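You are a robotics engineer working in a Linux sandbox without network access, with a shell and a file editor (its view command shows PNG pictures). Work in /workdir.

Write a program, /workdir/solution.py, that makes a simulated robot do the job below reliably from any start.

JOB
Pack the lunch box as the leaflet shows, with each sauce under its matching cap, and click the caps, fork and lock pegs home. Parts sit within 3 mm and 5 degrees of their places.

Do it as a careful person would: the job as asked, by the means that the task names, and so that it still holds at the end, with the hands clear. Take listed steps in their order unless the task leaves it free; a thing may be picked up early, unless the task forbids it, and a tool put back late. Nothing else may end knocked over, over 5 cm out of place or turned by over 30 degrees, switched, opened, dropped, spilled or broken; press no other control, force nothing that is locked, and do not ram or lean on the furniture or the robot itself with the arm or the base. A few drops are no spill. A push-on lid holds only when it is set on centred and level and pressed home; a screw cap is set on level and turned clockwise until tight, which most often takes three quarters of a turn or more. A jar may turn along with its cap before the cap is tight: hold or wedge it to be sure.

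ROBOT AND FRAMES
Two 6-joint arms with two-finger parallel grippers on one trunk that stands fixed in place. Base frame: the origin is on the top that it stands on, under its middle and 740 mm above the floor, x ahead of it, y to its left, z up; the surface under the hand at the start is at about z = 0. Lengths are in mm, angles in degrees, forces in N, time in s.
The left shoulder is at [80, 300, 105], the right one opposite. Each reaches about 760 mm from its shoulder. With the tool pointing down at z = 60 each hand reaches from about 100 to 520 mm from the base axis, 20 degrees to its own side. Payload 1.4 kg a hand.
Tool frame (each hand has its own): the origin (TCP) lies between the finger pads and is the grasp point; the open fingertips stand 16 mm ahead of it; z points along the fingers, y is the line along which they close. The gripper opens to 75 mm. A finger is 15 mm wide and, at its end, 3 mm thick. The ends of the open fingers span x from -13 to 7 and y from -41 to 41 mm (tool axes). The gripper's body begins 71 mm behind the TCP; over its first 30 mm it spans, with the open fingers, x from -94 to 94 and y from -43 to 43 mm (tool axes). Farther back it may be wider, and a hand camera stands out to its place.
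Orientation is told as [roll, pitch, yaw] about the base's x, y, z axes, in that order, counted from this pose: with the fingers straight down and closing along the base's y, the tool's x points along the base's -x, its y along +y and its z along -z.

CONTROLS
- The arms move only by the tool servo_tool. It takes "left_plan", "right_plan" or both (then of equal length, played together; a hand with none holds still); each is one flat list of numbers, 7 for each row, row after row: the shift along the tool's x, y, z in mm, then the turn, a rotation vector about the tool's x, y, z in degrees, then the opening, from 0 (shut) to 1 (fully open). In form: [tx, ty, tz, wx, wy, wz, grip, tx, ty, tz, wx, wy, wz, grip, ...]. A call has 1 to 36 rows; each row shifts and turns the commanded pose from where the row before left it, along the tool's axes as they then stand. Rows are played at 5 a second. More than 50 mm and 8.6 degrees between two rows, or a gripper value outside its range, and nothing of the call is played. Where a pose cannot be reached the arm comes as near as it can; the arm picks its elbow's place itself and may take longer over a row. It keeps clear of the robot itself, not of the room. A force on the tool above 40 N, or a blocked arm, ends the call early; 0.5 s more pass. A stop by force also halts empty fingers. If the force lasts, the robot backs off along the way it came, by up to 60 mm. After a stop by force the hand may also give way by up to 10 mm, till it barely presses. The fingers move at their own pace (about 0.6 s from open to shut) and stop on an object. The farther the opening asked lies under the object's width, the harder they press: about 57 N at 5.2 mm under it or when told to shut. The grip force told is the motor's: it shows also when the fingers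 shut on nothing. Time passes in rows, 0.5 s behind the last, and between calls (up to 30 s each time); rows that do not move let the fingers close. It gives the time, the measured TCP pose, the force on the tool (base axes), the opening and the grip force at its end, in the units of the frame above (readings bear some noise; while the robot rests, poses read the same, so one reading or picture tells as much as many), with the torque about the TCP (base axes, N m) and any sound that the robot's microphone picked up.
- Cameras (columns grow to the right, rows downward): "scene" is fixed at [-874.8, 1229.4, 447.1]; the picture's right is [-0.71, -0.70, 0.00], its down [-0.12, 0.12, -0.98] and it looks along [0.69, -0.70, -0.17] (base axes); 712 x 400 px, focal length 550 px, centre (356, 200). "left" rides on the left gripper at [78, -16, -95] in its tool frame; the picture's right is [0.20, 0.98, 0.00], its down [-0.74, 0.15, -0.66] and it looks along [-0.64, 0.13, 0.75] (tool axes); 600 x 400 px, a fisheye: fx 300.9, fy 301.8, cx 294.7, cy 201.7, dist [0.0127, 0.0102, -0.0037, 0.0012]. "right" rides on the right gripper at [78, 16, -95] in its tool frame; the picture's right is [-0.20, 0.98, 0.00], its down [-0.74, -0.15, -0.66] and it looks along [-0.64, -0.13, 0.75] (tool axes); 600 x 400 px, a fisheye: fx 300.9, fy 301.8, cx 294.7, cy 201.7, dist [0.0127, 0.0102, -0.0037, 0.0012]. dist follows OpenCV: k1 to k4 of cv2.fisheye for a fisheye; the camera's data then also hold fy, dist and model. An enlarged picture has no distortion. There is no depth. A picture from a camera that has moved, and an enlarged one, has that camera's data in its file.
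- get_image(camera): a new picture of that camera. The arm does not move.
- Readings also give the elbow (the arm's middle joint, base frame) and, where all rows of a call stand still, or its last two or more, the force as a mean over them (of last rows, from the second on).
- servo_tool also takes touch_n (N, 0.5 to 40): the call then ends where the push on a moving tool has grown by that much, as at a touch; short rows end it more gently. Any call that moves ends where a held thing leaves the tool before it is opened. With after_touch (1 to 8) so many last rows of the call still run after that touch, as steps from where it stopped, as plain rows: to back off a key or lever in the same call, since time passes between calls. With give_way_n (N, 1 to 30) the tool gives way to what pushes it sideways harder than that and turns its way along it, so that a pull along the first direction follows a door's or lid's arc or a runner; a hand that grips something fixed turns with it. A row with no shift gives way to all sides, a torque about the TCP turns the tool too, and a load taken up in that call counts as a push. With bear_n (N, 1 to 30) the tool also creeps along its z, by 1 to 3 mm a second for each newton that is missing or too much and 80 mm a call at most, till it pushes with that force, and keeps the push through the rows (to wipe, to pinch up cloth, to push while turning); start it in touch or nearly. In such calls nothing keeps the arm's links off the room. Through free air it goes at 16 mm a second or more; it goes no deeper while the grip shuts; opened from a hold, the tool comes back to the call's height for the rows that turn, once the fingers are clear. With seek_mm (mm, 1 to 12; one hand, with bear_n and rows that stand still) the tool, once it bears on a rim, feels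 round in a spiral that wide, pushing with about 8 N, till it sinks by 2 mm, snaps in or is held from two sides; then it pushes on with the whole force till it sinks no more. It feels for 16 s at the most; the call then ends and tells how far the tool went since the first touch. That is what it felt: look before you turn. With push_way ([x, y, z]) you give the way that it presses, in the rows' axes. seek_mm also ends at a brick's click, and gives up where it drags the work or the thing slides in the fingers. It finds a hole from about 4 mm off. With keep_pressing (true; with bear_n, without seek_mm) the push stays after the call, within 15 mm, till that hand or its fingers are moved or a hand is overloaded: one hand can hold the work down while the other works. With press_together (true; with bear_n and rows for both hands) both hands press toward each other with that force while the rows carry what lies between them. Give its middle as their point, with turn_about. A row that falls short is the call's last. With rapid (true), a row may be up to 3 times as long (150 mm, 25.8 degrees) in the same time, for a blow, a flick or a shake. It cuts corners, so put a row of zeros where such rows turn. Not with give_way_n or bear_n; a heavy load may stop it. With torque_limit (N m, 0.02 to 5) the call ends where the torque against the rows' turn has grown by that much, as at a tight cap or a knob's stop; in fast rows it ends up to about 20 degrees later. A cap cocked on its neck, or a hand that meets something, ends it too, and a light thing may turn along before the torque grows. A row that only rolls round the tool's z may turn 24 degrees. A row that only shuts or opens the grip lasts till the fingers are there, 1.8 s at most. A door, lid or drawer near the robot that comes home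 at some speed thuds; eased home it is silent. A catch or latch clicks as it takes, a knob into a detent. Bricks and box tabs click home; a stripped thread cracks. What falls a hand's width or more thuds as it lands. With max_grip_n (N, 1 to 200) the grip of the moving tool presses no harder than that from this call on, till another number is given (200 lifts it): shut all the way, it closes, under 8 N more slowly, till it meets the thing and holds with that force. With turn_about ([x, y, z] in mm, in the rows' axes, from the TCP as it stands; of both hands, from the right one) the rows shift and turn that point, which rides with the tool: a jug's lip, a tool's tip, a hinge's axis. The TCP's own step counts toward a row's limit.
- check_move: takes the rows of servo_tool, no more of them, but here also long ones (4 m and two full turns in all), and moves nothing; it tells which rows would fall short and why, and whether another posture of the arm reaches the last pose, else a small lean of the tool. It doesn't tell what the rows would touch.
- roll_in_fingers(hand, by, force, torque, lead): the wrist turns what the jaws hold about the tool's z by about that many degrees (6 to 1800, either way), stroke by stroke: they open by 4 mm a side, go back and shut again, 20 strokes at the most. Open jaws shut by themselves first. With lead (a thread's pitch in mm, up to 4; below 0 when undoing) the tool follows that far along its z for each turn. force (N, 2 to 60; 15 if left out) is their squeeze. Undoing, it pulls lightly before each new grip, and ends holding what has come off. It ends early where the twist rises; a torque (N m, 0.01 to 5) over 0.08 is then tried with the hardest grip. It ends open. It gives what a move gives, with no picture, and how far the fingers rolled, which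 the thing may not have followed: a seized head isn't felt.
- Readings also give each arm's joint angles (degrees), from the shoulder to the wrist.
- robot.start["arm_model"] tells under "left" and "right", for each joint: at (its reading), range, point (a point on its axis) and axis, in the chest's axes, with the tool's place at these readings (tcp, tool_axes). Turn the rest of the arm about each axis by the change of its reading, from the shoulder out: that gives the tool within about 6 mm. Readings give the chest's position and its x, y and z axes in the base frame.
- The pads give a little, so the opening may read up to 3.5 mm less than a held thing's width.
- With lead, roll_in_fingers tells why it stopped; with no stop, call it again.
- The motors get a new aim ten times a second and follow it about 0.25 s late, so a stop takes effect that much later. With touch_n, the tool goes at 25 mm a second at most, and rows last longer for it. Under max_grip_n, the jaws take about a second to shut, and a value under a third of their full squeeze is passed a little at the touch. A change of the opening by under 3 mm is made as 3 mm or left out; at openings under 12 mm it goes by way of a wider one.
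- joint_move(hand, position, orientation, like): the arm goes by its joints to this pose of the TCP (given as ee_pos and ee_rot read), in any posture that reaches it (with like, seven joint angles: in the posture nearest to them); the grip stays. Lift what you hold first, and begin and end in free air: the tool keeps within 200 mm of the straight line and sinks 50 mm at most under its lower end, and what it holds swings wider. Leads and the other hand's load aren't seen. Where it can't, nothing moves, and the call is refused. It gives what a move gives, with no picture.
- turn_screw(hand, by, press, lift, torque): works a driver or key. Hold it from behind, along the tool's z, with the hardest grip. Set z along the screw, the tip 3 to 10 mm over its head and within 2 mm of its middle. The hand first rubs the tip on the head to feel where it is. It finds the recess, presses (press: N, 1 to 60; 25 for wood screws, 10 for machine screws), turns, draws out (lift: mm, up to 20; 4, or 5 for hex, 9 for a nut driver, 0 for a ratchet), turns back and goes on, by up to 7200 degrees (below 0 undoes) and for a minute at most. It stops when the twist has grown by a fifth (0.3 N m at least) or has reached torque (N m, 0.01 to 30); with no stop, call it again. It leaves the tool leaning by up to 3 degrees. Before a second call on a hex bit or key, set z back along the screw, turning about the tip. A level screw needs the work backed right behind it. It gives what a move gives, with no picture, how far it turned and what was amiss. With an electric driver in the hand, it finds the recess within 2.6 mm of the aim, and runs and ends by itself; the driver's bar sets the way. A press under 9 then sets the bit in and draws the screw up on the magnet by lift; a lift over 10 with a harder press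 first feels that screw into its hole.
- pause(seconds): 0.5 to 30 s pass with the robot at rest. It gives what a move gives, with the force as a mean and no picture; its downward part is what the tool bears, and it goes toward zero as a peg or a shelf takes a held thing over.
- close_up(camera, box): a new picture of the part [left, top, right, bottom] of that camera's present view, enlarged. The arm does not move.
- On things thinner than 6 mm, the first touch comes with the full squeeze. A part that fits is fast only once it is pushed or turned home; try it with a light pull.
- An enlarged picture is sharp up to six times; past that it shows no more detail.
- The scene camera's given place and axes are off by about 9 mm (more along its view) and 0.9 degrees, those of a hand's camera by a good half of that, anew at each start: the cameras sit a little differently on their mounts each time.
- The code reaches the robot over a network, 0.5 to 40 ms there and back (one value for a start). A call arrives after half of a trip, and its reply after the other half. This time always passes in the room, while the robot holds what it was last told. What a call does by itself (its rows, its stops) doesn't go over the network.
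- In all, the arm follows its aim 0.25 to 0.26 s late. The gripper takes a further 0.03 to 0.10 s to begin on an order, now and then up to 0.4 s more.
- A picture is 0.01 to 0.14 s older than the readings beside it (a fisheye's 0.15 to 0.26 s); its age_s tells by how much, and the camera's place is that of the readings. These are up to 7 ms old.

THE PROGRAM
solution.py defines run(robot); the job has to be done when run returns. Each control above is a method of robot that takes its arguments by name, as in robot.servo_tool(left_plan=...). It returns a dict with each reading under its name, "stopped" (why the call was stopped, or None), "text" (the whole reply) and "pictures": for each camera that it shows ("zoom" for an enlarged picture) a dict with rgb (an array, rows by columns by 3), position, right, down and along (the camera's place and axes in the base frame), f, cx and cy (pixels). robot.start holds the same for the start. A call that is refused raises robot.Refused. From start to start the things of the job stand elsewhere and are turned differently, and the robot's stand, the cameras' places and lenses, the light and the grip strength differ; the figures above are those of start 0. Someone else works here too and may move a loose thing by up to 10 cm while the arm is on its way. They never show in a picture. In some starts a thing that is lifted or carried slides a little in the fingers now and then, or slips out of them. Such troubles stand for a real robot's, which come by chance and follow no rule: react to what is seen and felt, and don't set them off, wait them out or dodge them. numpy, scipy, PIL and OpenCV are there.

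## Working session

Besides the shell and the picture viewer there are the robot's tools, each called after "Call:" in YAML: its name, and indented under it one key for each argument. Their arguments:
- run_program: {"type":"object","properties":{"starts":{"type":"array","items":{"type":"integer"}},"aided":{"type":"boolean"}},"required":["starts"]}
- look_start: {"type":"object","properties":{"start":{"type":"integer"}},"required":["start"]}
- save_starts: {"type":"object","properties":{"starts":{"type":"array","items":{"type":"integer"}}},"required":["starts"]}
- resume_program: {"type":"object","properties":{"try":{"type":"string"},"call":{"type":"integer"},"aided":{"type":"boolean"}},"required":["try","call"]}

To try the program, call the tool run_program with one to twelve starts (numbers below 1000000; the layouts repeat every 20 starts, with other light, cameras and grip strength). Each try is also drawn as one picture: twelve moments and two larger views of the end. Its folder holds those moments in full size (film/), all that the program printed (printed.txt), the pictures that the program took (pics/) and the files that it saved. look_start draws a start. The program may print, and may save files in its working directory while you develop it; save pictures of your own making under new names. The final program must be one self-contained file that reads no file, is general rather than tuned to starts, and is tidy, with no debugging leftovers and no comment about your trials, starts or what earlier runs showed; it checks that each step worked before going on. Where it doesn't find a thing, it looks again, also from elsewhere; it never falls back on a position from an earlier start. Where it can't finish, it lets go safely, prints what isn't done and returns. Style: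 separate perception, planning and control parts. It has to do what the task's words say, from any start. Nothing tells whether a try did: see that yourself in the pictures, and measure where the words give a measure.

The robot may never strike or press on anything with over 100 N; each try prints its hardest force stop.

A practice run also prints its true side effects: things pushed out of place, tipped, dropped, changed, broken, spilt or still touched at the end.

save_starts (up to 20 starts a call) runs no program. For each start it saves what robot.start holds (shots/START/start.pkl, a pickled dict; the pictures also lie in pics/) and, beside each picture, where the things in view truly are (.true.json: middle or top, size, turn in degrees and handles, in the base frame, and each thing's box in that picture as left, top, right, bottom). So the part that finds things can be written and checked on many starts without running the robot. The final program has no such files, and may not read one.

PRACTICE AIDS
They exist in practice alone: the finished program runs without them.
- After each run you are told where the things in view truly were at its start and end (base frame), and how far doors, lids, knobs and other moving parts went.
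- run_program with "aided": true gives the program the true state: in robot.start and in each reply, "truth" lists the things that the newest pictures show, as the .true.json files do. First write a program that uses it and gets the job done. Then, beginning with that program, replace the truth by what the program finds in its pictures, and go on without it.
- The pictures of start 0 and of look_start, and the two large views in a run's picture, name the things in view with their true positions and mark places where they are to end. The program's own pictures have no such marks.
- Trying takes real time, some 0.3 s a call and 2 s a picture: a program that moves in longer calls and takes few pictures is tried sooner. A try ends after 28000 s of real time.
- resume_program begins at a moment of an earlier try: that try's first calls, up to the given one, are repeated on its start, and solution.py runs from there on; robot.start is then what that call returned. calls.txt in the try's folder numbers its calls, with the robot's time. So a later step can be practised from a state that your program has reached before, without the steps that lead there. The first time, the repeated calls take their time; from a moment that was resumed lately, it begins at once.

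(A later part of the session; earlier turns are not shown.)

View /workdir/pics/m.png

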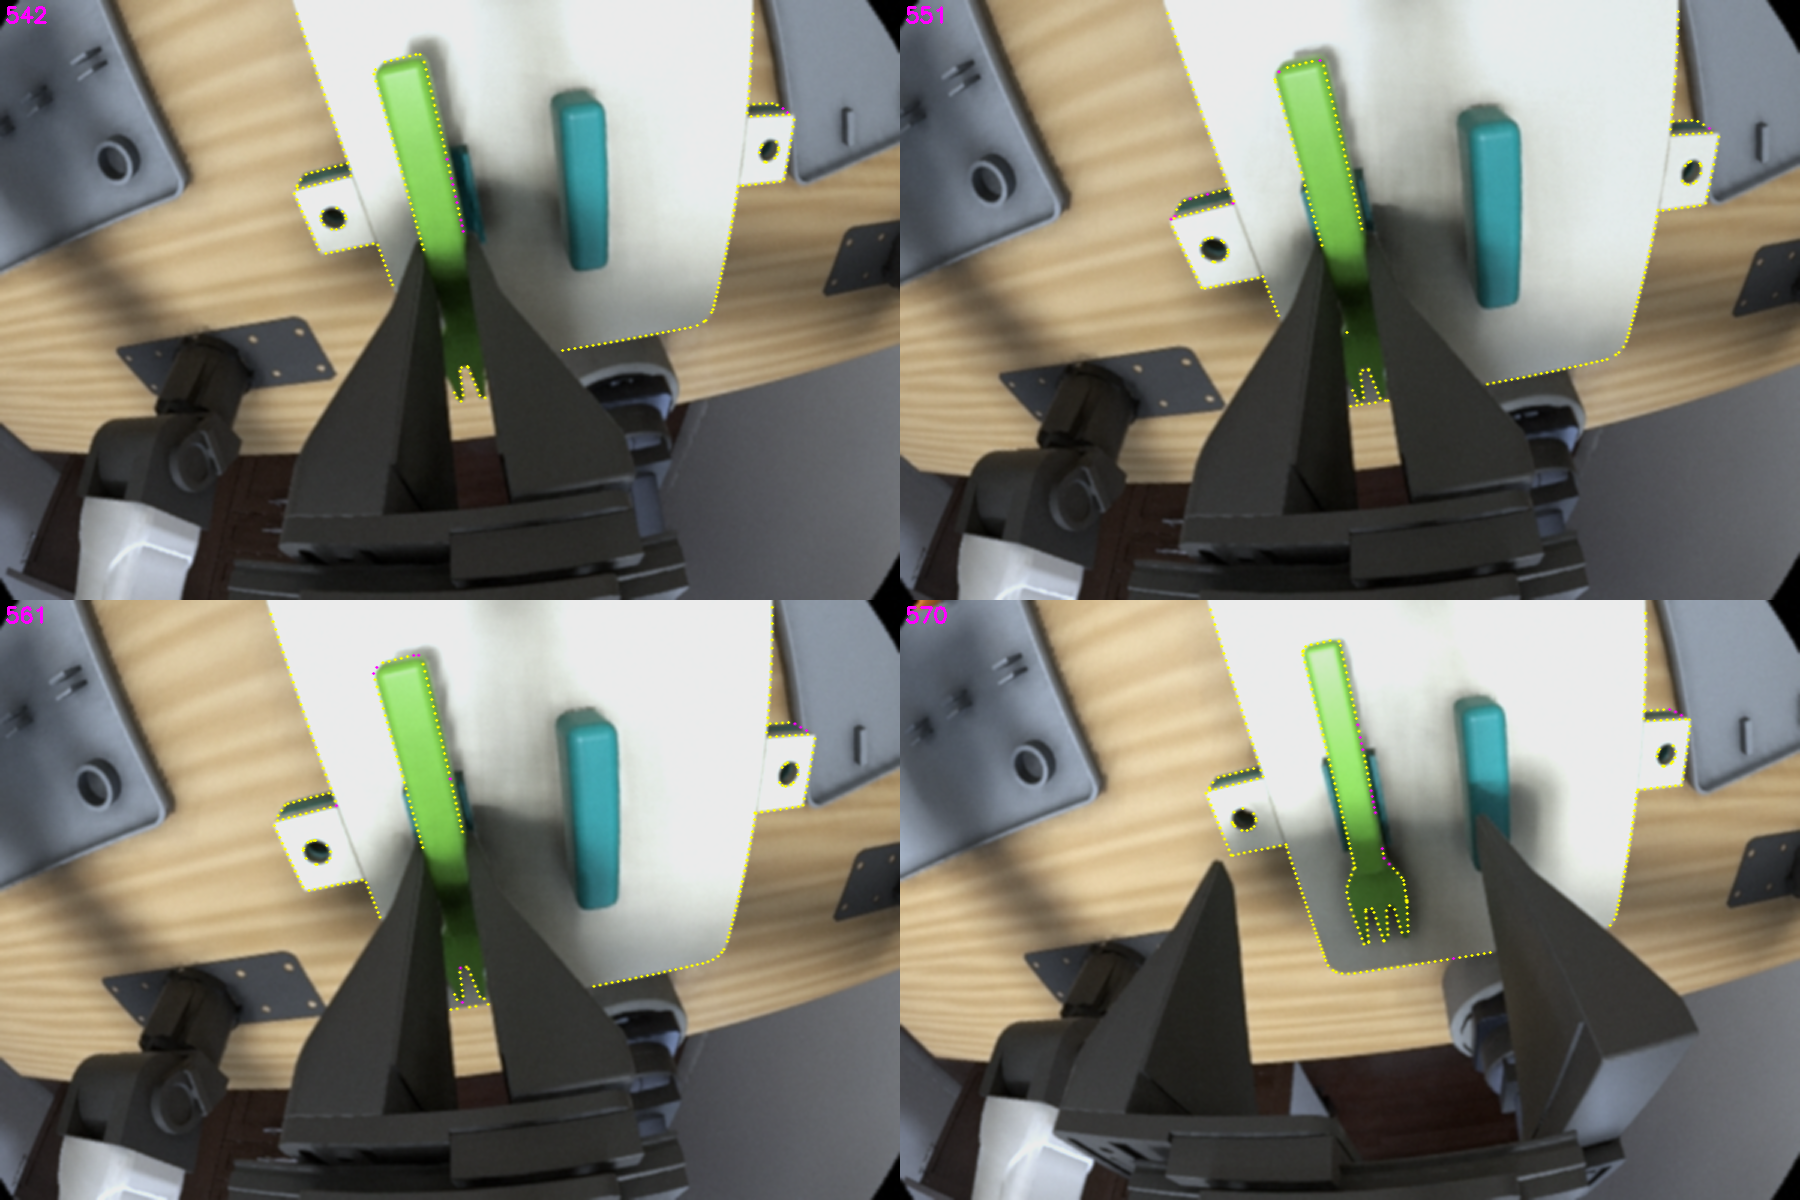

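```bash
cd /workdir && cat src/d_estimate.py
```

```text
# ======================================================================================
# Perception: where the arms and the things are
# ======================================================================================

# Doubts are standard deviations of a shift (x, y, z) and a turn (about x, y, z).
SLACK = np.array([0.5, 0.5, 0.5, 0.12, 0.12, 0.12])
PICTURE_DOUBT = np.array([0.1, 0.1, 0.1, 0.08, 0.08, 0.05])
BASE_BACKLASH = 0.12


class Belief:
    """A Kalman filter over the errors of all poses, the arms' own included."""

    def __init__(self):
        self.nodes, self.spread = [], np.zeros((0, 0))

    def enrol(self, node):
        self.nodes.append(node)
        self.spread = np.pad(self.spread, (0, 6))
        return slice(len(self.spread) - 6, len(self.spread))

    def between(self, camera, node):
        """How the errors move node as the camera sees it, and the covariance of that."""
        frame = node.pose
        rates = node.rates(frame) - camera.rates(frame)
        return rates, rates @ self.spread @ rates.T + np.diag((node.vagueness * PICTURE_DOUBT) ** 2)

    def learn(self, camera, node, found):
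        """Takes in a match of node, whatever prior it was made with."""
        inv = np.linalg.inv
        rates, prior = self.between(camera, node)
        after = inv(inv(found.spread) - inv(found.prior) + inv(prior))
        gain = self.spread @ rates.T @ inv(prior)
        change = after @ inv(found.spread) @ found.change
        goal = inverse(camera.pose) @ node.pose @ pose_of(rates @ gain @ change)
        for _ in range(3):
            for each in self.nodes:
                each.correct(gain[each.slot] @ change)
            change = six_of(inverse(node.pose) @ camera.pose @ goal)
        self.spread -= gain @ (prior - after) @ gain.T
        self.spread = (self.spread + self.spread.T) / 2


class Node:
    """An uncertain pose relative to a parent that carries it along, or to the base frame."""
    vagueness = 1.0

    def __init__(self, belief, parent, local, doubt):
        self.belief, self.slot = belief, belief.enrol(self)
        self.reset(parent, local, doubt)

    @property
    def pose(self):
        return self.parent.pose @ self.local if self.parent else self.local

    def own_rates(self, frame):
        return adjoint(inverse(frame) @ self.pose)

    def rates(self, frame):
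        """How each error of the belief moves this node, in the axes of frame."""
        rates = self.parent.rates(frame) if self.parent else np.zeros((6, len(self.belief.spread)))
        rates[:, self.slot] = self.own_rates(frame)
        return rates

    def correct(self, change):
        self.local = self.local @ pose_of(change)

    def reset(self, parent, local, doubt):
        self.parent, self.local = parent, local
        self.fade(0, doubt)

    def fade(self, share, doubt):
        """Keeps only a share of what was known of this error; the rest is new, with this doubt."""
        self.belief.spread[self.slot] *= share
        self.belief.spread[:, self.slot] *= share
        self.loosen(np.sqrt(1 - share ** 2) * np.array(doubt))

    def loosen(self, doubt, frame=None):
        """Adds doubt, given in the node's own axes or in those of frame."""
        spread = np.diag(doubt) if frame is None else adjoint(inverse(self.pose) @ frame) * doubt
        self.belief.spread[self.slot, self.slot] += spread @ spread.T

    def attach(self, parent):
        """Hands the node to another parent, where it is."""
        frame, change = self.pose, np.eye(len(self.belief.spread))
        change[self.slot] = self.rates(frame) - (parent.rates(frame) if parent else 0)
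        self.belief.spread = change @ self.belief.spread @ change.T
        self.parent, self.local = parent, inverse(parent.pose) @ frame if parent else frame


class Joints(Node):
    """An arm's joints; their errors are the offsets of their readings."""

    def __init__(self, belief, foot, side, angles):
        super().__init__(belief, foot, np.eye(4), (0.7, 1, 1, 3, 3, 4))
        self.side, self.angles, self.offsets, self.stand = side, angles, np.zeros(6), inverse(foot.local)
        self.correct(0)

    def own_rates(self, frame):
        root = inverse(frame) @ self.parent.pose @ self.stand
        return np.array([adjoint(root @ joint)[:, 3:] @ axis for joint, axis in self.axes]).T

    def correct(self, change):
        self.offsets = self.offsets + change
        tool, self.axes = chain(self.side, self.angles + self.offsets)
        self.local = self.stand @ tool


def angles_read(reply, name):
    axes = Rotation.from_euler("xyz", reply[f"{name}_ee_rot"], degrees=True).as_matrix()
    return joints_for(SIDES[name], pose(reply[f"{name}_ee_pos"], axes) @ DOWN)


class Hand:
    """Where an arm's tool and camera truly are, as far as readings and pictures tell."""

    def __init__(self, belief, name, start):
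        self.name, self.side = name, SIDES[name]
        foot = Node(belief, None, pose(shoulder(self.side) * (1, 1, 0)), (10, 7, 6, 0.5, 1, 0.1))
        self.joints = Joints(belief, foot, self.side, angles_read(start, name))
        self.flange = Node(belief, self.joints, np.eye(4), (0.3, 0.3, 2.5, 0.1, 0.1, 0.1))
        self.tool = Node(belief, self.flange, np.eye(4), SLACK)
        self.camera = Node(belief, self.tool, camera_mount(self.side), (3.5, 3.5, 6.5, 0.3, 0.3, 0.3))
        self.gains = colour_gains(start["pictures"][name])
        self.failures = []  # poses of the tool at which taking or leaving the present part went wrong
        self.read(start)

    def read(self, reply):
        angles = angles_read(reply, self.name)
        angles[0] += np.clip(self.joints.angles[0] - angles[0], -BASE_BACKLASH, BASE_BACKLASH)
        share = np.exp(-np.linalg.norm(angles - self.joints.angles) / 40)
        self.joints.angles, self.opening = angles, reply[f"{self.name}_width"]
        self.joints.correct(0)
        self.tool.local = pose_of(share * six_of(self.tool.local))
        self.tool.fade(share, SLACK)

    @property
    def shape(self):
        return hand_shape(round(max(self.opening, 0) * 5) / 5)

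    @property
    def root(self):
        """The base frame, as this arm's foot has it."""
        return self.joints.parent.pose @ self.joints.stand

    def angles_for(self, tools):
        """The readings at which the tool truly has these poses."""
        flanges = inverse(self.root) @ tools @ inverse(self.flange.local @ self.tool.local)
        return joints_for(self.side, flanges) - self.joints.offsets

    def tool_at(self, angles):
        return self.root @ chain(self.side, angles + self.joints.offsets)[0] @ self.flange.local @ self.tool.local


class Thing(Node):
    """A thing of the job. It counts as found for as long as pictures bear out its pose."""

    def __init__(self, belief, kind):
        super().__init__(belief, None, np.eye(4), np.zeros(6))
        self.kind, self.name, self.vagueness = kind, kind.name, kind.vagueness
        self.found = self.handled = False

    @property
    def held(self):
        return self.parent is not None and not isinstance(self.parent, Thing)

    @property
    def shape(self):
        return self.held and self.kind.in_hand or self.kind.shape_at(self.pose)

    @property
    def middle(self):
        return carry(self.pose, (0, 0, self.kind.shape.height / 2))

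    def lose(self):
        self.attach(None)
        self.found = False

    def reframe(self, vector):
        """Turns the axes of a thing about its middle. It looks the same that way, and carries nothing."""
        half, change = self.kind.shape.height / 2, np.eye(len(self.belief.spread))
        other = pose((0, 0, half), turn(vector)) @ pose((0, 0, -half))
        change[self.slot, self.slot] = adjoint(inverse(other))
        self.belief.spread = change @ self.belief.spread @ change.T
        self.local = self.local @ other


class World:
    """The hands and the things, kept up to date from pictures."""

    def __init__(self, start):
        self.belief = Belief()
        self.hands = {name: Hand(self.belief, name, start) for name in SIDES}
        self.things, self.holders = [], []

    def add(self, kind):
        self.things.append(Thing(self.belief, kind))
        return self.things[-1]

    def others(self, *left_out):
        return [thing for thing in self.things if thing.found and thing not in left_out]

    def obstacles(self, *left_out):
        """What takes up room, as (shape, pose)."""
        return [(thing.shape, thing.pose) for thing in self.others(*left_out) if not thing.held] + self.holders

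    def occupied(self, places, left_out):
        """Whether each place lies well inside one of the other things."""
        depths = [solid.distance(carry(inverse(thing.pose), places))
                  for thing in self.others(left_out) for solid in thing.shape.bulk]
        return np.min(depths + [np.zeros(len(places))], axis=0) < -4

    def floor(self, places):
        """The height of what lies under each place: a tray, the box's floor or the table."""
        height = np.zeros(len(places))
        for vessel in self.others():
            if vessel.kind in (TRAY, BOX):
                inside = vessel.shape.looks[0].distance(carry(inverse(vessel.pose), level(places[:, :2], 7))) < 0
                height[inside] = 4
        return height

    def hand_shapes(self, camera):
        return [(hand.shape, inverse(camera.pose) @ hand.tool.pose) for hand in self.hands.values()]

    def thing_shapes(self, camera, left_out):
        return [(thing.shape, inverse(camera.pose) @ thing.pose) for thing in self.others(left_out)]

    def shot(self, hand, view, thing):
        return Shot(view, hand.camera.pose, self.hand_shapes(hand.camera), self.thing_shapes(hand.camera, thing))

    def sight(self, hand, view, thing):
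        others = self.hand_shapes(hand.camera) + self.thing_shapes(hand.camera, thing)
        prior = self.belief.between(hand.camera, thing)[1]
        return match(view, thing.shape, inverse(hand.camera.pose) @ thing.pose, prior, others, shade=thing.found)

    def see_fingers(self, hand, view):
        """Learns how the camera sits on the hand from the outline of the fingers."""
        prior = self.belief.between(hand.camera, hand.tool)[1]
        found = match(view, hand.shape, inverse(hand.camera.local), prior)
        if found.support > 0.5:
            self.belief.learn(hand.camera, hand.tool, found)

    def see(self, hand, view, thing, shaken=None, repeated=False):
        """Updates a thing that is about where it is expected, or, if that fits better, off by the doubt shaken.

        A repeated view of the same kind tells nothing new unless the thing has moved.
        """
        before = self.belief.spread.copy()
        found = self.sight(hand, view, thing)
        if shaken is not None:
            thing.loosen(*shaken)
            again = self.sight(hand, view, thing)
            if again.beats(found):
                found, repeated = again, False
            else:
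                self.belief.spread = before
        if found.good() and not repeated:
            self.belief.learn(hand.camera, thing, found)
        return found

    def search(self, hand, view, thing, middle, radius, lowest=0):
        """Looks for an upright thing within radius of middle: on the table, or on a tray if lowest is above it."""
        known = thing.parent, thing.local, thing.found, self.belief.spread.copy()
        step = np.clip(thing.shape.radius / 16, 2.5, 10)
        places = grid(middle, radius, step)
        before, thing.found = thing.pose, False
        places = level(places, self.floor(places))
        free = ~self.occupied(places + (0, 0, thing.kind.shape.height / 2), thing)
        places = places[free & (places[:, 2] >= lowest)] + (0, 0, 0.75 * thing.kind.rest)
        rise, tilt, turns = 0.2 + 0.4 * thing.kind.rest, 12 / thing.shape.radius, bool(thing.kind.period)
        tried = []
        for _, frame in likely_poses(self.shot(hand, view, thing), thing.kind, places, step):
            turned = yaw_of(before) - yaw_of(frame)
            frame = frame @ flat_pose(0, 0, 0, turned - wrap(turned, thing.kind.period) if turns else turned)
            thing.reset(None, frame, (step, step, rise, tilt, tilt, 6 * turns))
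            found = self.sight(hand, view, thing)
            whole = found.sure() and found.weakest > 0.55 and found.length > 2 * thing.shape.radius
            if whole and not self.occupied(thing.middle[None] + frame[:3, :3] @ found.change[:3], thing)[0]:
                tried.append((found, frame))
        thing.parent, thing.local, thing.found, self.belief.spread = known
        if tried:
            found, frame = max(tried, key=lambda entry: entry[0].support + entry[0].weakest - 0.008 * entry[0].surprise)
            thing.reset(None, frame, (200, 200, rise, tilt, tilt, 60 * turns))
            self.belief.learn(hand.camera, thing, found)
            thing.found = True
        return bool(tried)

    def locate(self, thing, shots, middle, radius, ruled_out=()):
        """The best fit to these pictures of a thing that may lie anyhow, on anything, or None."""
        kind, step = thing.kind, np.clip(thing.kind.shape.radius / 9, 3, 6)
        places = grid(middle, radius, step)
        top = np.zeros(len(places))
        for shape, frame in self.obstacles(thing):
            near = outside(shape, frame, places) < kind.shape.radius
            top[near] = np.maximum(top[near], extent(shape.corners, frame)[1])
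        places = np.concatenate([level(places[top >= height - 12], height) for height in (2, 18, 36, 54, 72)])
        guessed = [(*guess, shots[first:] + shots[:first])
                   for roll, pitch in kind.lies for first, shot in enumerate(shots[:2])
                   for guess in likely_poses(shot, kind, places, step, turn((0, pitch, 0)) @ turn((roll, 0, 0)), 3)]
        taken = [other.middle for other in [*self.others(thing), *ruled_out] if other.kind is kind]
        fits, favour = [], 4 * kind.shape.radius ** 0.5 * len(shots)  # for lying square, and again for lying low
        for _, frame, in_turn in sorted(guessed, key=lambda guess: -guess[0])[:8 + 4 * len(shots)]:
            fits.append(Fit(kind, frame, (4, 4, 9, 12, 12, 8), in_turn))
            if np.abs(frame[2, :3]).max() > 0.99:
                fits.append(Fit(kind, frame, (4, 4, 9, 1, 1, 8), in_turn, favour))
        fits = [fit for fit in fits if fit.sightings and not self.occupied(fit.middle[None], thing)[0]
                and all(np.linalg.norm(fit.middle - place) > 15 for place in taken)]
        for fit in sorted(fits, key=lambda fit: -fit.merit)[:3]:
            gap = extent(kind.shape.corners, fit.frame)[0] - self.floor(fit.middle[None])[0]
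            if abs(gap) < 10:
                square = np.abs(fit.frame[2, :3]).max() > 0.997
                doubt = (3, 3, 0.4, 1, 1, 3) if square else (3, 3, 1.5, 4, 4, 3)
                fits.append(Fit(kind, lifted(fit.frame, -gap), doubt, fit.shots, favour * (2 if square else 0.5)))
        return max(fits, key=lambda fit: (len(fit.sightings) > 0, fit.merit), default=None)

    def adopt(self, hand, thing, fit):
        """Takes a fit to the hand's last pictures for the thing's pose."""
        kind, before = thing.kind, thing.pose
        thing.reset(hand.camera, inverse(hand.camera.pose) @ fit.frame, np.zeros(6))
        self.belief.spread[thing.slot, thing.slot] = fit.spread
        thing.attach(None)
        thing.found, on_edge = True, tilt_of(fit.frame) > 60
        if kind.hollow and (fit.frame[:3, 2] @ before[:3, 2] < 0 if on_edge else fit.shows_rim()):
            thing.reframe((180, 0, 0))
        if kind in DIVIDERS and on_edge and fit.relief(4.7, 20.7) > fit.relief(30, 46):
            thing.reframe((180, 0, 0))  # the handle is at the other edge
        if not kind.period:  # a round thing gets a level y axis
            thing.reframe((0, 0, np.degrees(np.arctan2(thing.pose[2, 1], thing.pose[2, 0]))))
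        if kind is WRAP:  # it is nearly round, and rolls back onto its flat side once it is turned a little
            roll = np.degrees(np.arctan2(thing.pose[2, 1], thing.pose[2, 2]))
            thing.reframe((np.clip(roll, -20, 20) - roll, 0, 0))

    def read_marks(self, hand, view, box):
        """The colours that mark the three rings, or None. Turns the box's frame so that they lie at -y."""
        camera = inverse(box.pose) @ hand.camera.pose
        hidden = view.covered(self.hand_shapes(hand.camera))
        for way in BOTH:
            spots = level(way * np.array(POT_RINGS), 4.5)
            pixels = view.pixels(carry(inverse(camera), spots))
            blocked = np.min([solid.entry(camera[:3, 3], spots) for solid in box.shape.bulk], axis=0) < 1
            if (view.shows(pixels) & ~sample(hidden, pixels) & ~blocked).all():
                rgb = sample(view.rgb, pixels)
                colours = min(itertools.permutations(POTS), key=lambda order: sum(map(unlikeness, rgb, order)))
                if all(unlikeness(pixel, colour) < unlikeness(pixel, "teal") for pixel, colour in zip(rgb, colours)):
                    box.reframe((0, 0, 90 - 90 * way))
                    return colours
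        return None
```

```bash
cd /workdir && cat src/c_vision.py
```

```text
# ======================================================================================
# Perception: pictures
# ======================================================================================

GAMMA = 1.8
# Each colour as log(red / green) and log(blue / green), and what its brightness counts for.
COLOURS = {
    "teal": (-0.85, 0.0, 0.0), "blue": (-0.7, 0.4, 0.0), "green": (-0.25, -0.8, 0.0),
    "red": (1.1, -0.05, 0.0), "orange": (0.6, -0.6, 0.0), "yellow": (0.2, -1.25, 0.0),
    "pink": (0.6, 0.25, 0.0), "grey": (0.0, 0.05, 0.0), "cream": (0.04, -0.13, 0.25),
    "mauve": (0.33, 0.0, 0.0), "tan": (0.12, -0.42, 0.0), "milky": (-0.01, -0.08, 0.0),
    "white": (0.0, -0.05, 0.7), "glare": (0.0, -0.05, 0.7), "dark": (0.0, 0.0, -0.7), "hole": (None, None, -0.7),
}
ANY_COLOUR = ("metal", "clear", "rim", "stroke")
VEILED = {"mauve": "red", "tan": "yellow", "milky": "milky"}  # sauces seen through a pot's wall, and as they are
FAINT = ("clear", "rim", "glare", "stroke")  # outlines that often do not show
SHOT_DOUBT = (1.6, 1.6, 0.5, 0.3, 0.3, 0.4)  # how far pictures from different places disagree


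def unlikeness(rgb, colour):
    """How far each pixel is from the named colour. Only differences of it count for white and dark."""
    r, g, b = np.moveaxis(np.log(rgb + 12.0), -1, 0)
    red, blue, light = COLOURS[colour]
    hue = 0 if red is None else np.hypot(r - g - red, b - g - blue)
    return hue - light * (g - (5.3 if light > 0 else 4.0))


def ends_colour(colour, inner, outer, shade=False):
    """From 0 to 1, how surely the colour ends between two pixels.

    Metal and clear plastic take on any colour; with shade, pale things may be darker than what is behind them.
    """
    if colour in ANY_COLOUR:
        return 0.7 * ramp(np.abs(np.log((inner + 12) / (outer + 12))).max(-1), 0.03, 0.2)
    if colour in VEILED:
        alike = ramp(-np.minimum(unlikeness(inner, colour), 0.5 * unlikeness(inner, VEILED[colour]) + 0.1), -0.3, -0.18)
        return alike * ends_colour("clear", inner, outer) / 0.7
    if shade and colour in ("white", "cream", "glare"):
        neutral = ramp(-unlikeness(inner, "grey"), -0.6, -0.35)
        return np.maximum(ends_colour(colour, inner, outer), 0.8 * neutral * ends_colour("clear", inner, outer))
    inner, outer = unlikeness(inner, colour), unlikeness(outer, colour)
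    return ramp(outer - inner, 0.03, 0.22) * ramp(-inner, -1.15, -0.6)


def colour_gains(picture):
    """Gains that take out a hand camera's colour cast, judged by the dark grey gripper."""
    pixels = picture["rgb"][300:395, 100:500].reshape(-1, 3).astype(float)
    brightness = pixels.sum(1)
    low, high = np.percentile(brightness, (10, 45))
    tint = pixels[(brightness >= low) & (brightness <= high)].mean(0)
    return (tint[1] / tint) ** 0.7


class View:
    """A picture with its lens, its colours balanced by the given gains."""

    def __init__(self, picture, gains=(1, 1, 1)):
        light = cv2.GaussianBlur(picture["rgb"].astype(np.float32) ** GAMMA, (0, 0), 0.7)
        self.rgb = np.minimum(light ** (1 / GAMMA) * np.float32(gains), 255 * min(gains))
        self.focal = np.array([picture["f"], picture.get("fy", picture["f"])])
        self.centre = np.array([picture["cx"], picture["cy"]]) - 0.5
        self.bend = np.r_[picture["dist"][::-1], 1] if picture.get("model") == "fisheye" else None

    def pixels(self, points):
        """Where points in the camera's axes appear."""
        side, ahead = points[..., :2], points[..., 2]
        if self.bend is None:
            return self.centre + self.focal * side / np.maximum(ahead, 1e-3)[..., None]
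        off = np.linalg.norm(side, axis=-1) + 1e-9
        angle = np.arctan2(off, ahead)
        bent = angle * np.polyval(self.bend, np.minimum(angle, 1.5) ** 2)
        return self.centre + self.focal * side * (bent / off)[..., None]

    def shows(self, pixels, margin=4):
        size = np.array(self.rgb.shape[1::-1])
        inside = ((pixels >= margin) & (pixels <= size - 1 - margin)).all(-1)
        if self.bend is not None:
            inside &= np.linalg.norm(pixels - self.centre, axis=-1) < 322 - margin
        return inside

    def colours(self, pixels):
        pixels = pixels.astype(np.float32)
        return cv2.remap(self.rgb, pixels[..., 0], pixels[..., 1], cv2.INTER_LINEAR, borderMode=cv2.BORDER_REPLICATE)

    def covered(self, shapes, colour=None):
        """A mask of the pixels that the given (shape, frame) take up, or only their parts of one colour."""
        mask = np.zeros(self.rgb.shape[:2], np.uint8)
        for shape, frame in shapes:
            for solid in shape.bulk if colour is None else [s for s in shape.looks if s.colour == colour]:
                points = carry(frame, solid.outline(inverse(frame)[:3, 3], 0.01)[0])
                points = points[points[:, 2] > 0.2 * np.linalg.norm(points, axis=1)]
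                if len(points) > 2:
                    cv2.fillConvexPoly(mask, cv2.convexHull(self.pixels(points).round().astype(np.int32)), 1)
        return cv2.dilate(mask, np.ones((5, 5), np.uint8)) > 0

    def borders(self, pixels, normals, colour, reach, shade, count=4):
        """For each pixel, the clearest places along its normal where the colour ends, and their worth.

        Of a thin white stroke, the middle is found.
        """
        steps = np.arange(-reach - 3, reach + 3.1, 0.5)
        line = pixels[:, None] + steps[None, :, None] * normals[:, None]
        beside = 1.2 * (normals[:, ::-1] * (1, -1))[:, None]
        rgb = (self.colours(line - beside) + self.colours(line) + self.colours(line + beside)) / 3
        light = rgb ** GAMMA
        change = light[:, 7:-5] - light[:, 5:-7]
        grey = change.mean(-1)
        slope = np.sqrt(grey ** 2 + 3 * ((change - grey[..., None]) ** 2).mean(-1))
        contrast = slope / (GAMMA * ((light[:, :-12] + light[:, 12:]).mean(-1) / 2 + 1) ** (1 - 1 / GAMMA))
        inner, outer = (rgb[:, :-12] + rgb[:, 2:-10]) / 2, (rgb[:, 12:] + rgb[:, 10:-2]) / 2
        worth = ends_colour(colour, inner, outer, shade) * ramp(contrast, 1.0, 5)
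        if colour == "stroke":
            before, at, after = rgb[:, :-12, 0], rgb[:, 6:-6, 0], rgb[:, 12:, 0]
            slope = contrast = (at - (before + after) / 2).clip(0)
            worth = ramp(at - np.maximum(before, after), 3, 12)
        worth[:, 1:-1] *= (slope[:, 1:-1] >= slope[:, :-2]) & (slope[:, 1:-1] > slope[:, 2:])
        worth[:, [0, -1]] = 0
        best = np.argsort(-worth * contrast ** 0.3, axis=1)[:, :count].clip(1, slope.shape[1] - 2)
        row = np.arange(len(best))[:, None]
        before, at, after = slope[row, best - 1], slope[row, best], slope[row, best + 1]
        fine = (0.25 * (after - before) / np.maximum(2 * at - before - after, 1e-6)).clip(-0.25, 0.25)
        contrast = contrast[row, best]
        worth = worth[row, best] * (contrast / (contrast.max(1, keepdims=True) + 1e-6)) ** 0.5
        return steps[6:-6][best] + fine, worth * (np.diff(best, axis=1, prepend=-1) != 0)


class Contour:
    """The visible outline of a shape at frame (camera axes); others lists (shape, frame) that may hide it."""

    def __init__(self, view, shape, frame, others=(), spacing=4.0, clipped=True):
        eye, drawn = inverse(frame)[:3, 3], shape.looks
        found = [solid.outline(eye, spacing / view.focal[0]) for solid in drawn]
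        points, out = np.concatenate([f[0] for f in found]), np.concatenate([f[1] for f in found])
        owners = np.repeat(np.arange(len(drawn)), [len(f[0]) for f in found])
        keep = view.shows(view.pixels(carry(frame, points))) | (not clipped)
        points, out, owners = points[keep], out[keep], owners[keep]
        colours = np.array([solid.colour for solid in drawn])[owners]
        distance = np.linalg.norm(points - eye, axis=1)
        pixel = out * (distance / view.focal[0])[:, None]
        keep = np.ones(len(points), bool)
        for one, other in itertools.permutations(shape.overlap, 2):
            keep &= (owners != one) | np.isfinite(drawn[other].entry(eye, points))
        for index, (other, there) in enumerate([(shape, frame), *others]):
            change = inverse(there) @ frame
            origin = carry(change, eye)
            outer = carry(change, points + pixel * (3.5 if index else 2.5))
            inner = carry(change, points - pixel * (3.5 if index else 0.5))
            for solid in other.bulk:
                alike = (colours == solid.colour) & (index == 0 or solid.colour != "clear")
                behind = solid.entry(origin, outer)
                keep &= ~(alike & np.isfinite(behind))
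                if index or solid.colour != "clear":
                    keep &= alike & (index == 0) | (np.minimum(behind, solid.entry(origin, inner)) > 1 - 4.0 / distance)
        self.points, self.colours, self.owners = points[keep], colours[keep], owners[keep]
        self.scale = view.focal[0] / distance[keep]
        self.pixels = view.pixels(carry(frame, self.points))
        along = view.pixels(carry(frame, self.points + 1e-3 * np.cross(out[keep], self.points - eye))) - self.pixels
        across = view.pixels(carry(frame, self.points + 0.1 * out[keep])) - self.pixels
        normals = along[:, ::-1] * (1, -1) / (np.linalg.norm(along, axis=1)[:, None] + 1e-12)
        self.normals = normals * np.sign((across * normals).sum(1))[:, None]

    def borders(self, view, reach, shade=True):
        offsets, worth = np.zeros((2, len(self.points), 4))
        for colour in set(self.colours):
            mine = self.colours == colour
            offsets[mine], worth[mine] = view.borders(self.pixels[mine], self.normals[mine], colour, reach, shade)
        return offsets, worth


@dataclass
class Match:
    """A correction of a thing's pose (in its own axes), and how well the outline bears it out."""
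    change: np.ndarray
    prior: np.ndarray  # the covariance of the pose before
    spread: np.ndarray  # and after
    support: float = 0.0  # the share of the visible outline that was found
    length: float = 0.0  # its length
    weakest: float = 0.0  # that share among the parts that fix its place along x, or else along y
    in_view: float = 0.0  # the length of the visible outline
    surprise: float = 0.0  # the correction's square, measured by the prior

    def good(self):
        return self.support > 0.55 and self.length > 15 and self.surprise < 40

    def sure(self):
        return self.good() and self.support > 0.72 and self.surprise < 20

    def evidence(self, prior):
        """The log-likelihood of what was seen, had the pose's covariance been prior."""
        inv = np.linalg.inv
        information, pull = inv(self.spread) - inv(self.prior), inv(self.spread) @ self.change
        narrowing = np.linalg.slogdet(np.eye(6) + prior @ information)[1]
        return 0.5 * (pull @ inv(information + inv(prior)) @ pull - narrowing)

    def beats(self, other):
        """Whether this match, made with more doubt than the other, explains the picture clearly better."""
        likelier = self.good() and self.evidence(self.prior) > self.evidence(other.prior) + 2.5
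        return self.good() and self.support > other.support + (-0.02 if likelier else 0.1)


def guesses(rates, offsets, worth, spread, noise, count=120):
    """Pose corrections that each agree with a few borders drawn by chance."""
    dice = np.random.default_rng(len(rates))
    changes, spreads = np.zeros((count, len(spread))), np.tile(spread, (count, 1, 1))
    chance = worth.max(1) + 1e-6
    for _ in range(14):
        point = dice.choice(len(rates), count, p=chance / chance.sum())
        pull = np.einsum("hij,hj->hi", spreads, rates[point])
        variance = (pull * rates[point]).sum(1) + (2 * noise[point]) ** 2
        miss = offsets[point] - (rates[point] * changes).sum(1)[:, None]
        odds = np.c_[worth[point] * np.exp(-0.5 * miss ** 2 / variance[:, None]), np.full(count, 0.05)]
        drawn = (odds.cumsum(1) < dice.random(count)[:, None] * odds.sum(1)[:, None]).sum(1)
        gain = pull * ((drawn < miss.shape[1]) / variance)[:, None]
        changes += gain * miss[np.arange(count), np.minimum(drawn, miss.shape[1] - 1)][:, None]
        spreads -= gain[:, :, None] * pull[:, None, :]
    return changes


def refine(changes, rates, offsets, worth, stiffness, noise, weight, widths):
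    """Draws each correction toward the borders near it; gives them with their merits and information."""
    for width in widths:
        miss = offsets - (changes @ rates.T)[:, :, None]
        near = worth * np.exp(-0.5 * (miss / (width * noise[:, None])) ** 2)
        share = near / (near.sum(2, keepdims=True) + 0.15) * (weight / noise ** 2)[:, None]
        information = np.einsum("hn,ni,nj->hij", share.sum(2), rates, rates, optimize=True) + stiffness
        changes = np.linalg.solve(information, ((share * offsets).sum(2) @ rates)[..., None])[..., 0]
    merit = 2 * weight * np.log1p(near.max(2) / 0.15).sum(1) - 0.5 * ((changes @ stiffness) * changes).sum(1)
    return changes, merit, information


def match(view, shape, frame, spread, others=(), shade=True):
    """Fits a thing's outline to the picture, starting from frame with the covariance spread."""
    prior = block_diag(spread, 1.0)
    stiffness, change = np.linalg.inv(prior), np.zeros(7)
    for widest in (45, 10, 4, 2.5):
        contour = Contour(view, shape, frame @ pose_of(change), others)
        if len(contour.points) < 8:
            return Match(np.zeros(6), spread, spread)
        rates = slopes(lambda step: (view.pixels(carry(frame @ pose_of(change[:6] + step), contour.points))
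                                     * contour.normals).sum(1), 6)
        blurred = np.isin(contour.colours, ("clear", "rim"))
        rates = np.c_[rates, np.hypot(0.25, 0.1 * contour.scale) * (1 + blurred)]  # how much fatter it may look
        noise = np.hypot(0.3, 0.12 * contour.scale)
        doubt = np.sqrt(((rates @ prior) * rates).sum(1)).max()
        reach = np.ceil(np.clip(3 * doubt + 2, 2.5, widest))
        offsets, worth = contour.borders(view, reach, shade)
        offsets += (rates[:, :6] @ change[:6])[:, None]
        weight = min(0.5, 40 / len(rates))
        changes = change[None]
        if reach > 4:
            changes = np.r_[changes, guesses(rates, offsets, worth, prior, noise)]
            changes, merit, _ = refine(changes, rates, offsets, worth, stiffness, noise, weight, (4,))
            changes = changes[np.argsort(-merit)[:12]]
        changes, merit, information = refine(changes, rates, offsets, worth, stiffness, noise, weight, (3, 2, 1.5, 1.5))
        change = changes[merit.argmax()]
    found = ((np.abs(offsets - (rates @ change)[:, None]) < 2.5 * noise[:, None]) & (worth > 0.15)).any(1)
    needed = np.where(np.isin(contour.colours, FAINT), 0.25, 1.0)
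    sideways, lengths = needed[:, None] * (rates[:, :2] / contour.scale[:, None]) ** 2, 4 * needed / contour.scale
    return Match(change[:6], spread, np.linalg.inv(information[merit.argmax()])[:6, :6],
                 support=found @ needed / needed.sum(), length=found @ lengths, in_view=lengths.sum(),
                 weakest=(found @ sideways / (sideways.sum(0) + 1)).min(), surprise=change @ stiffness @ change)


def sample(layer, pixels):
    columns, rows = np.moveaxis(pixels.round().astype(int), -1, 0)
    return layer[rows.clip(0, layer.shape[0] - 1), columns.clip(0, layer.shape[1] - 1)]


@dataclass
class Shot:
    """A picture, its camera's pose, and the hands and the other things as (shape, pose in the camera's axes)."""
    view: View
    camera: np.ndarray
    hands: list
    known: list


def resting(shape, axes):
    """The pose with these axes at which the shape's mark is over the origin and its lowest point level with it."""
    frame = pose(axes=axes) @ pose((0, 0, -(shape.mark or (0, 0))[1]))
    return lifted(frame, -extent(shape.corners, frame)[0])


def likely_poses(shot, kind, places, step, axes=np.eye(3), count=5):
    """The poses on a grid of places, at any yaw of these axes, at which the picture shows most of the kind's outline.

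    What the hands hide is left out, and so is colour that the known things account for. Gives (score, pose) pairs.
    """
    view, to_camera, shape = shot.view, inverse(shot.camera), kind.shape_at(axes)
    hidden, rest = view.covered(shot.hands), resting(shape, axes)
    taken = {solid.colour: view.covered(shot.known, solid.colour) for solid in shape.looks}
    if shape.mark:
        colour, height = shape.mark
        alike = (unlikeness(view.rgb, colour) < (0.3 if colour in VEILED else 0.75)) & ~view.covered(shot.known, colour)
        pixels = view.pixels(carry(to_camera, places + carry(rest, (0, 0, height))))
        alike = cv2.dilate(alike.astype(np.uint8), np.ones((3, 3), np.uint8)) > 0
        places = places[view.shows(pixels) & sample(alike, pixels)]

    def scores_of(contour, frame, shifts, which):
        pixels = view.pixels(carry(frame, contour.points[which]) + (shifts @ shot.camera[:3, :3])[:, None])
        across = (contour.normals * np.maximum(0.8 * step * contour.scale, 2)[:, None])[which]
        visible, worth = view.shows(pixels) & ~sample(hidden, pixels), np.zeros(pixels.shape[:2])
        for colour in set(contour.colours[which]):
            mine = contour.colours[which] == colour
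            inner, outer = pixels[:, mine] - across[mine], pixels[:, mine] + across[mine]
            ends = ends_colour(colour, sample(view.rgb, inner), sample(view.rgb, outer))
            worth[:, mine] = ends * ~sample(taken[colour], inner)
        needed = np.where(np.isin(contour.colours[which], FAINT), 0.25, 1.0)
        return (worth * visible) @ needed / (0.75 * visible @ needed + 0.25 * needed.sum())

    period = kind.period if abs(axes[2, 2]) > 0.99 else 360
    turn_step = min(20, np.degrees(1.6 * step / shape.radius))
    tiles = np.unique(places[:, :2] // (30 * step), axis=0, return_inverse=True)[1].ravel()
    scored = []
    for tile, yaw in itertools.product(set(tiles), np.linspace(0, period, int(period / turn_step) + 1, endpoint=False)):
        spots = places[tiles == tile]
        middle = spots.mean(0)
        frame = to_camera @ flat_pose(*middle, yaw) @ rest
        contour = Contour(view, shape, frame, spacing=max(3, shape.radius / 10), clipped=False)
        few = np.nonzero(~np.isin(contour.colours, FAINT))[0]
        if len(few) < 8:
            continue
        spots = spots[np.argsort(-scores_of(contour, frame, spots - middle, few[::len(few) // 16 + 1]))[:60]]
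        scores = scores_of(contour, frame, spots - middle, slice(None))
        scored += [(scores[i], spots[i], yaw) for i in np.argsort(-scores)[:10] if scores[i] > 0.25]
    best = []
    for score, spot, yaw in sorted(scored, key=lambda entry: -entry[0]):
        new = (np.linalg.norm(spot - other) > 3 * step or abs(wrap(yaw - turned, period or 360)) > 3 * turn_step
               for _, other, turned in best)
        if len(best) < count and all(new):
            best.append((score, spot, yaw))
    return [(score, flat_pose(*spot, yaw) @ rest) for score, spot, yaw in best]


class Fit:
    """A pose fitted to several shots in turn, from a guess with a doubt (in level axes about the thing's middle)."""

    def __init__(self, kind, frame, doubt, shots, favour=0.0):
        self.kind, self.frame, self.shots, self.merit, self.sightings = kind, frame, shots, favour, []
        shape, root = kind.shape_at(frame), adjoint(inverse(frame) @ pose(self.middle))
        self.spread, between = (root * doubt) @ (root * doubt).T, (root * SHOT_DOUBT) @ (root * SHOT_DOUBT).T
        for shot in shots:
            expected = inverse(shot.camera) @ self.frame
            found = match(shot.view, shape, expected, self.spread + between, shot.hands + shot.known)
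            self.merit += 3 * found.length - 2 * found.in_view - found.surprise
            if found.good():
                self.frame, self.spread = self.frame @ pose_of(found.change), found.spread
                self.sightings.append((shot, self.frame))
            elif not self.sightings:
                break
        self.spread = self.spread + between

    @property
    def middle(self):
        return carry(self.frame, (0, 0, self.kind.shape.height / 2))

    def brightness(self, points):
        """For each sighting, the log brightness at rows of points of the thing; nan where they are hidden."""
        for shot, frame in self.sightings:
            seen = carry(inverse(shot.camera) @ frame, points.reshape(-1, 3))
            pixels = shot.view.pixels(seen)
            clear = shot.view.shows(pixels)
            for other, there in shot.hands + shot.known:
                for solid in other.bulk:
                    clear &= solid.entry(inverse(there)[:3, 3], carry(inverse(there), seen)) > 0.97
            light = np.log(shot.view.colours(pixels[None])[0].max(-1) + 12)
            yield np.where(clear, light, np.nan).reshape(points.shape[:2])

    def shows_rim(self):
        """Whether the upper face of a round thing is darker inside than at its edge, as a hollow is."""
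        shape, angles = self.kind.shape, np.linspace(0, 2 * np.pi, 36, endpoint=False)
        ring = np.c_[np.cos(angles), np.sin(angles)]
        rings = np.array([level(ring * (shape.radius - inset), shape.height) for inset in np.arange(0, 5.1, 0.5)])
        steps = np.concatenate([light[1:4].max(0) - light[5:9].min(0) for light in self.brightness(rings)])
        return np.isfinite(steps).any() and np.nanmedian(steps) > 0.04

    def relief(self, low, high):
        """How uneven the middle of a plate's upper face looks, between two heights of the plate."""
        x, z = np.meshgrid(np.arange(-22, 22.1), np.arange(low, high + 0.1))
        points = np.stack([x, np.full(x.shape, 3 * np.sign(self.frame[2, 1])), z], -1)
        bends = np.concatenate([np.diff(light[::2, ::2], 2, axis).ravel()
                                for light in self.brightness(points) for axis in (0, 1)])
        return np.nanmean(np.abs(bends)) if np.isfinite(bends).any() else 0
```

```bash
cd /workdir && cat dev/pk.py; cat dev/lib.py; ls runs | tr '\n' ' ' | cut -c1-2500; echo; grep -H -E "set@.*(cap|peg|fork) True" runs/04[0-8]_*/trace.txt | grep -v CLICK | awk '{print $1,$3,$4}' | sed 's/runs.//; s/.trace.txt://' | sort | uniq -c | awk '$1>3'
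```

```text
"""pk.py runs: plan_pick and plan_reach at each checkpoint"""
from v import *
from loc import load
def lean(t): return f"{yaw_of(t @ DOWN):.0f}/{np.degrees(np.arcsin(-t[2, 0])):.0f}"
for a in sys.argv[1:]:
  for d in sorted(glob.glob(f'/workdir/runs/{a}*')):
    out=[]
    for f in sorted(glob.glob(d+'/ck*.pkl'),key=lambda f:int(f.split('ck')[-1][:-4])):
        P=load(f);step=P.todo[0];w=P.world
        if step.part.held or not step.part.found: continue
        try: gr,spot=plan_pick(w,step)
        except Stuck: out.append('stuck');continue
        roll,op=plan_reach(w,step.part,gr)
        out.append(f"{P.steps.index(step)}:{rate_picks(w,step.part,step.part.pose,gr)[1][0]:.1f},{rate_places(w,step,gr)[2][0] if gr.rises else -9:.1f}"+(f"({six_of(roll)[3]:.0f},{op-gr.width:.0f})" if op-gr.width<12 else '')+('S' if spot is not None else ''))
    print(d.split('/')[-1],*out,flush=True)
import sys,pickle,json,time,glob
for _f in sorted(glob.glob('/workdir/src/[a-z]_*.py')):
    exec(compile(open(_f).read(),_f,'exec'))
from PIL import Image
from scipy.optimize import least_squares
np.set_printoptions(precision=2,suppress=True,linewidth=200)
def overlay(view,sets,scale=1):
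    im=cv2.resize(view.rgb.clip(0,255).astype(np.uint8),None,fx=scale,fy=scale,interpolation=cv2.INTER_CUBIC)
    for px,col in sets:
        for u,v in px:
            if abs(u)<5000 and abs(v)<5000: cv2.circle(im,(int(((u+.5)*scale-.5)*16),int(((v+.5)*scale-.5)*16)),14,col,-1,cv2.LINE_AA,4)
    return im
def sheet(ims,cols,out='/workdir/pics/m.png',scale=1):
    h=max(i.shape[0] for i in ims);w=max(i.shape[1] for i in ims)
    W=np.zeros((h*((len(ims)+cols-1)//cols),w*cols,3),np.uint8)
    for k,i in enumerate(ims): W[h*(k//cols):h*(k//cols)+i.shape[0],w*(k%cols):w*(k%cols)+i.shape[1]]=i
    if scale!=1: W=cv2.resize(W,None,fx=scale,fy=scale,interpolation=cv2.INTER_AREA)
    Image.fromarray(W).save(out)
def show(view,solids,T,others=(),scale=1):
    c=Contour(view,solids,T,others)
    if not len(c.points): return overlay(view,[],scale)
    o,w=c.borders(view,3);ok=((abs(o)<2.5*np.hypot(.3,.12*c.scale)[:,None])&(w>.15)).any(1)
    return overlay(view,[(c.pixels[~ok],(255,0,255)),(c.pixels[ok],(255,255,0))],scale)
def shape_rates(view,c,S,S2,T):
    """pixel shift of contour c when solids S become S2 (same corner order)"""
    out=np.zeros(len(c.points));S=S.looks;S2=S2.looks
    for i,(a,b) in enumerate(zip(S,S2)):
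        m=c.owners==i
        if not m.any() or np.allclose(a.corners,b.corners): continue
        if not hasattr(c,'loc'): c.loc={}
        if i not in c.loc:
            A,B=a.corners[a.edges[:,0]],a.corners[a.edges[:,1]];P=c.points[m][:,None]
            t=(((P-A)*(B-A)).sum(2)/((B-A)**2).sum(1)).clip(0,1)
            e=np.linalg.norm(A+t[...,None]*(B-A)-P,axis=2).argmin(1);c.loc[i]=(a.edges[e],t[np.arange(len(e)),e][:,None])
        e,t=c.loc[i]
        Q=b.corners[e[:,0]]*(1-t)+b.corners[e[:,1]]*t
        out[m]=((view.pixels(carry(T,Q))-c.pixels[m])*c.normals[m]).sum(1)
    return out
def bundle(V,model,d,free,reaches=(6,4,3,3),sig={},verbose=True):
    """V: dicts with view, id (shared pose), T via poses[id] @ v.get('L'); prior (T0, cov); others(v)"""
    d=dict(d);d0=dict(d);nf=len(free);groups={}
    for v in V: groups.setdefault(v.get('id',id(v)),[]).append(v)
    for reach in reaches:
        blocks=[];cache={}
        for g in groups.values():
            R=[];Y=[];W=[]
            for v in g:
                key=v.get('key',0)
                if key not in cache: cache[key]=(model(d,v),[model({**d,k:d[k]+.05},v) for k in free])
                S,S2=cache[key];T=v['T'];w=v['view'];c=Contour(w,S,T,v.get('others',()))
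                if len(c.points)<5: continue
                o,wt=c.borders(w,reach);k=(wt*np.exp(-.5*(o/reach*1.5)**2)).argmax(1);n=np.arange(len(k))
                J=slopes(lambda x:(w.pixels(carry(T@pose_of(x),c.points))*c.normals).sum(1),6)
                Js=np.array([shape_rates(w,c,S,s,T)/.05 for s in S2]).reshape(nf,len(n)).T
                R.append(np.c_[J,Js]);Y.append(o[n,k]);W.append(ramp(wt[n,k],.1,.5))
            if not R: continue
            T0,cov=g[0].get('prior',(g[0]['T'],np.eye(6)*100))
            blocks.append([np.concatenate(R),np.concatenate(Y),np.concatenate(W),np.linalg.inv(cov),six_of(inverse(g[0]['T'])@T0),g,np.zeros(6)])
        x=np.zeros(nf);pw=np.array([1/sig.get(k,3.)**2 for k in free])
        for _ in range(8):
            H=np.diag(pw);b=pw*[d0[k]-d[k] for k in free];keep=[];E=[]
            for R,Y,W,Pi,m,g,p in blocks:
                e=Y-R@np.r_[p,x];ww=W/(1+(e/max(.35,reach/6))**2);E.append(e[W>.5])
                A=(R.T*ww)@R;y=(R.T*ww)@Y;A[:6,:6]+=Pi;y[:6]+=Pi@m
                Ai=np.linalg.inv(A[:6,:6]);H=H+A[6:,6:]-A[6:,:6]@Ai@A[:6,6:];b=b+y[6:]-A[6:,:6]@Ai@y[:6];keep.append((Ai,A[:6,6:],y[:6]))
            x=np.linalg.solve(H,b) if nf else x
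            for bl,(Ai,B,y) in zip(blocks,keep): bl[6]=Ai@(y-B@x)
        for bl in blocks:
            for v in bl[5]: v['T']=v['T']@pose_of(bl[6])
        for k,s in zip(free,x): d[k]+=s
    E=np.concatenate(E);sd=np.sqrt(np.diag(np.linalg.inv(H))) if nf else []
    if verbose: print('n',len(E),'med',np.median(abs(E)).round(3),'p90',np.percentile(abs(E),90).round(2),' '.join(f'{k}={d[k]:.2f}({s:.2f})' for k,s in zip(free,sd)))
    return d
def nominal(h): return camera_mount(SIDES[h])
def cam_cov(T,sig):
    """covariance of thing-frame perturbation from camera-frame sigmas"""
    A=slopes(lambda x:six_of(inverse(T)@pose_of(x)@T),6)
    return A@np.diag(np.square(sig))@A.T
def items(run):
    from base import ik,rpy_to_R
    L=pickle.load(open(f'/workdir/runs/{run}/log.pkl','rb'));out=[];last=None;cmd={}
    tr={t['name']:t for t in L[0][2]['truth']}
    for n,k,r in L:
        if n=='servo_tool': cmd['left' if 'left_plan' in k else 'right']=k['cmd']
        if 'left_ee_pos' in r: last=r
        if 'tag' in k:
            h=k['camera'];p=list(r['pictures'].values())[0]
            out.append(dict(hand=h,tag=k['tag'],pic=p,rd=last,qc=ik(h,*cmd[h]),q=ik(h,last[h+'_ee_pos'],rpy_to_R(last[h+'_ee_rot']))))
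    return out,tr
002_start1 003_start4 004_start4 005_start4 006_start4 007_start4 008_start15 009_start4 011_start13 011_start16 011_start4 012_start0 013_start0 014_start0 015_start0 016_start0 017_start0 018_start0 019_start0 020_start1 021_start1 022_start1 023_start2 023_start3 023_start4 023_start5 024_start2 025_start2 026_start4 027_start4 028_start4 029_start4 030_start4 031_start4 032_start4 033_start4 034_start6 034_start7 034_start8 035_start10 035_start7 035_start9 036_start11 036_start12 036_start13 037_start14 037_start15 037_start16 038_start17 038_start18 038_start19 039_start19 040_start3 041_start19 041_start3 042_start20 042_start21 042_start22 042_start24 042_start25 042_start26 043_start26 044_start26 045_start26 046_start10 046_start14 046_start16 046_start22 046_start26 046_start9 047_start22 047_start24 047_start9 048_start23 048_start27 048_start28 048_start41 048_start42 048_start46 

      4 048_start27 fork True
```

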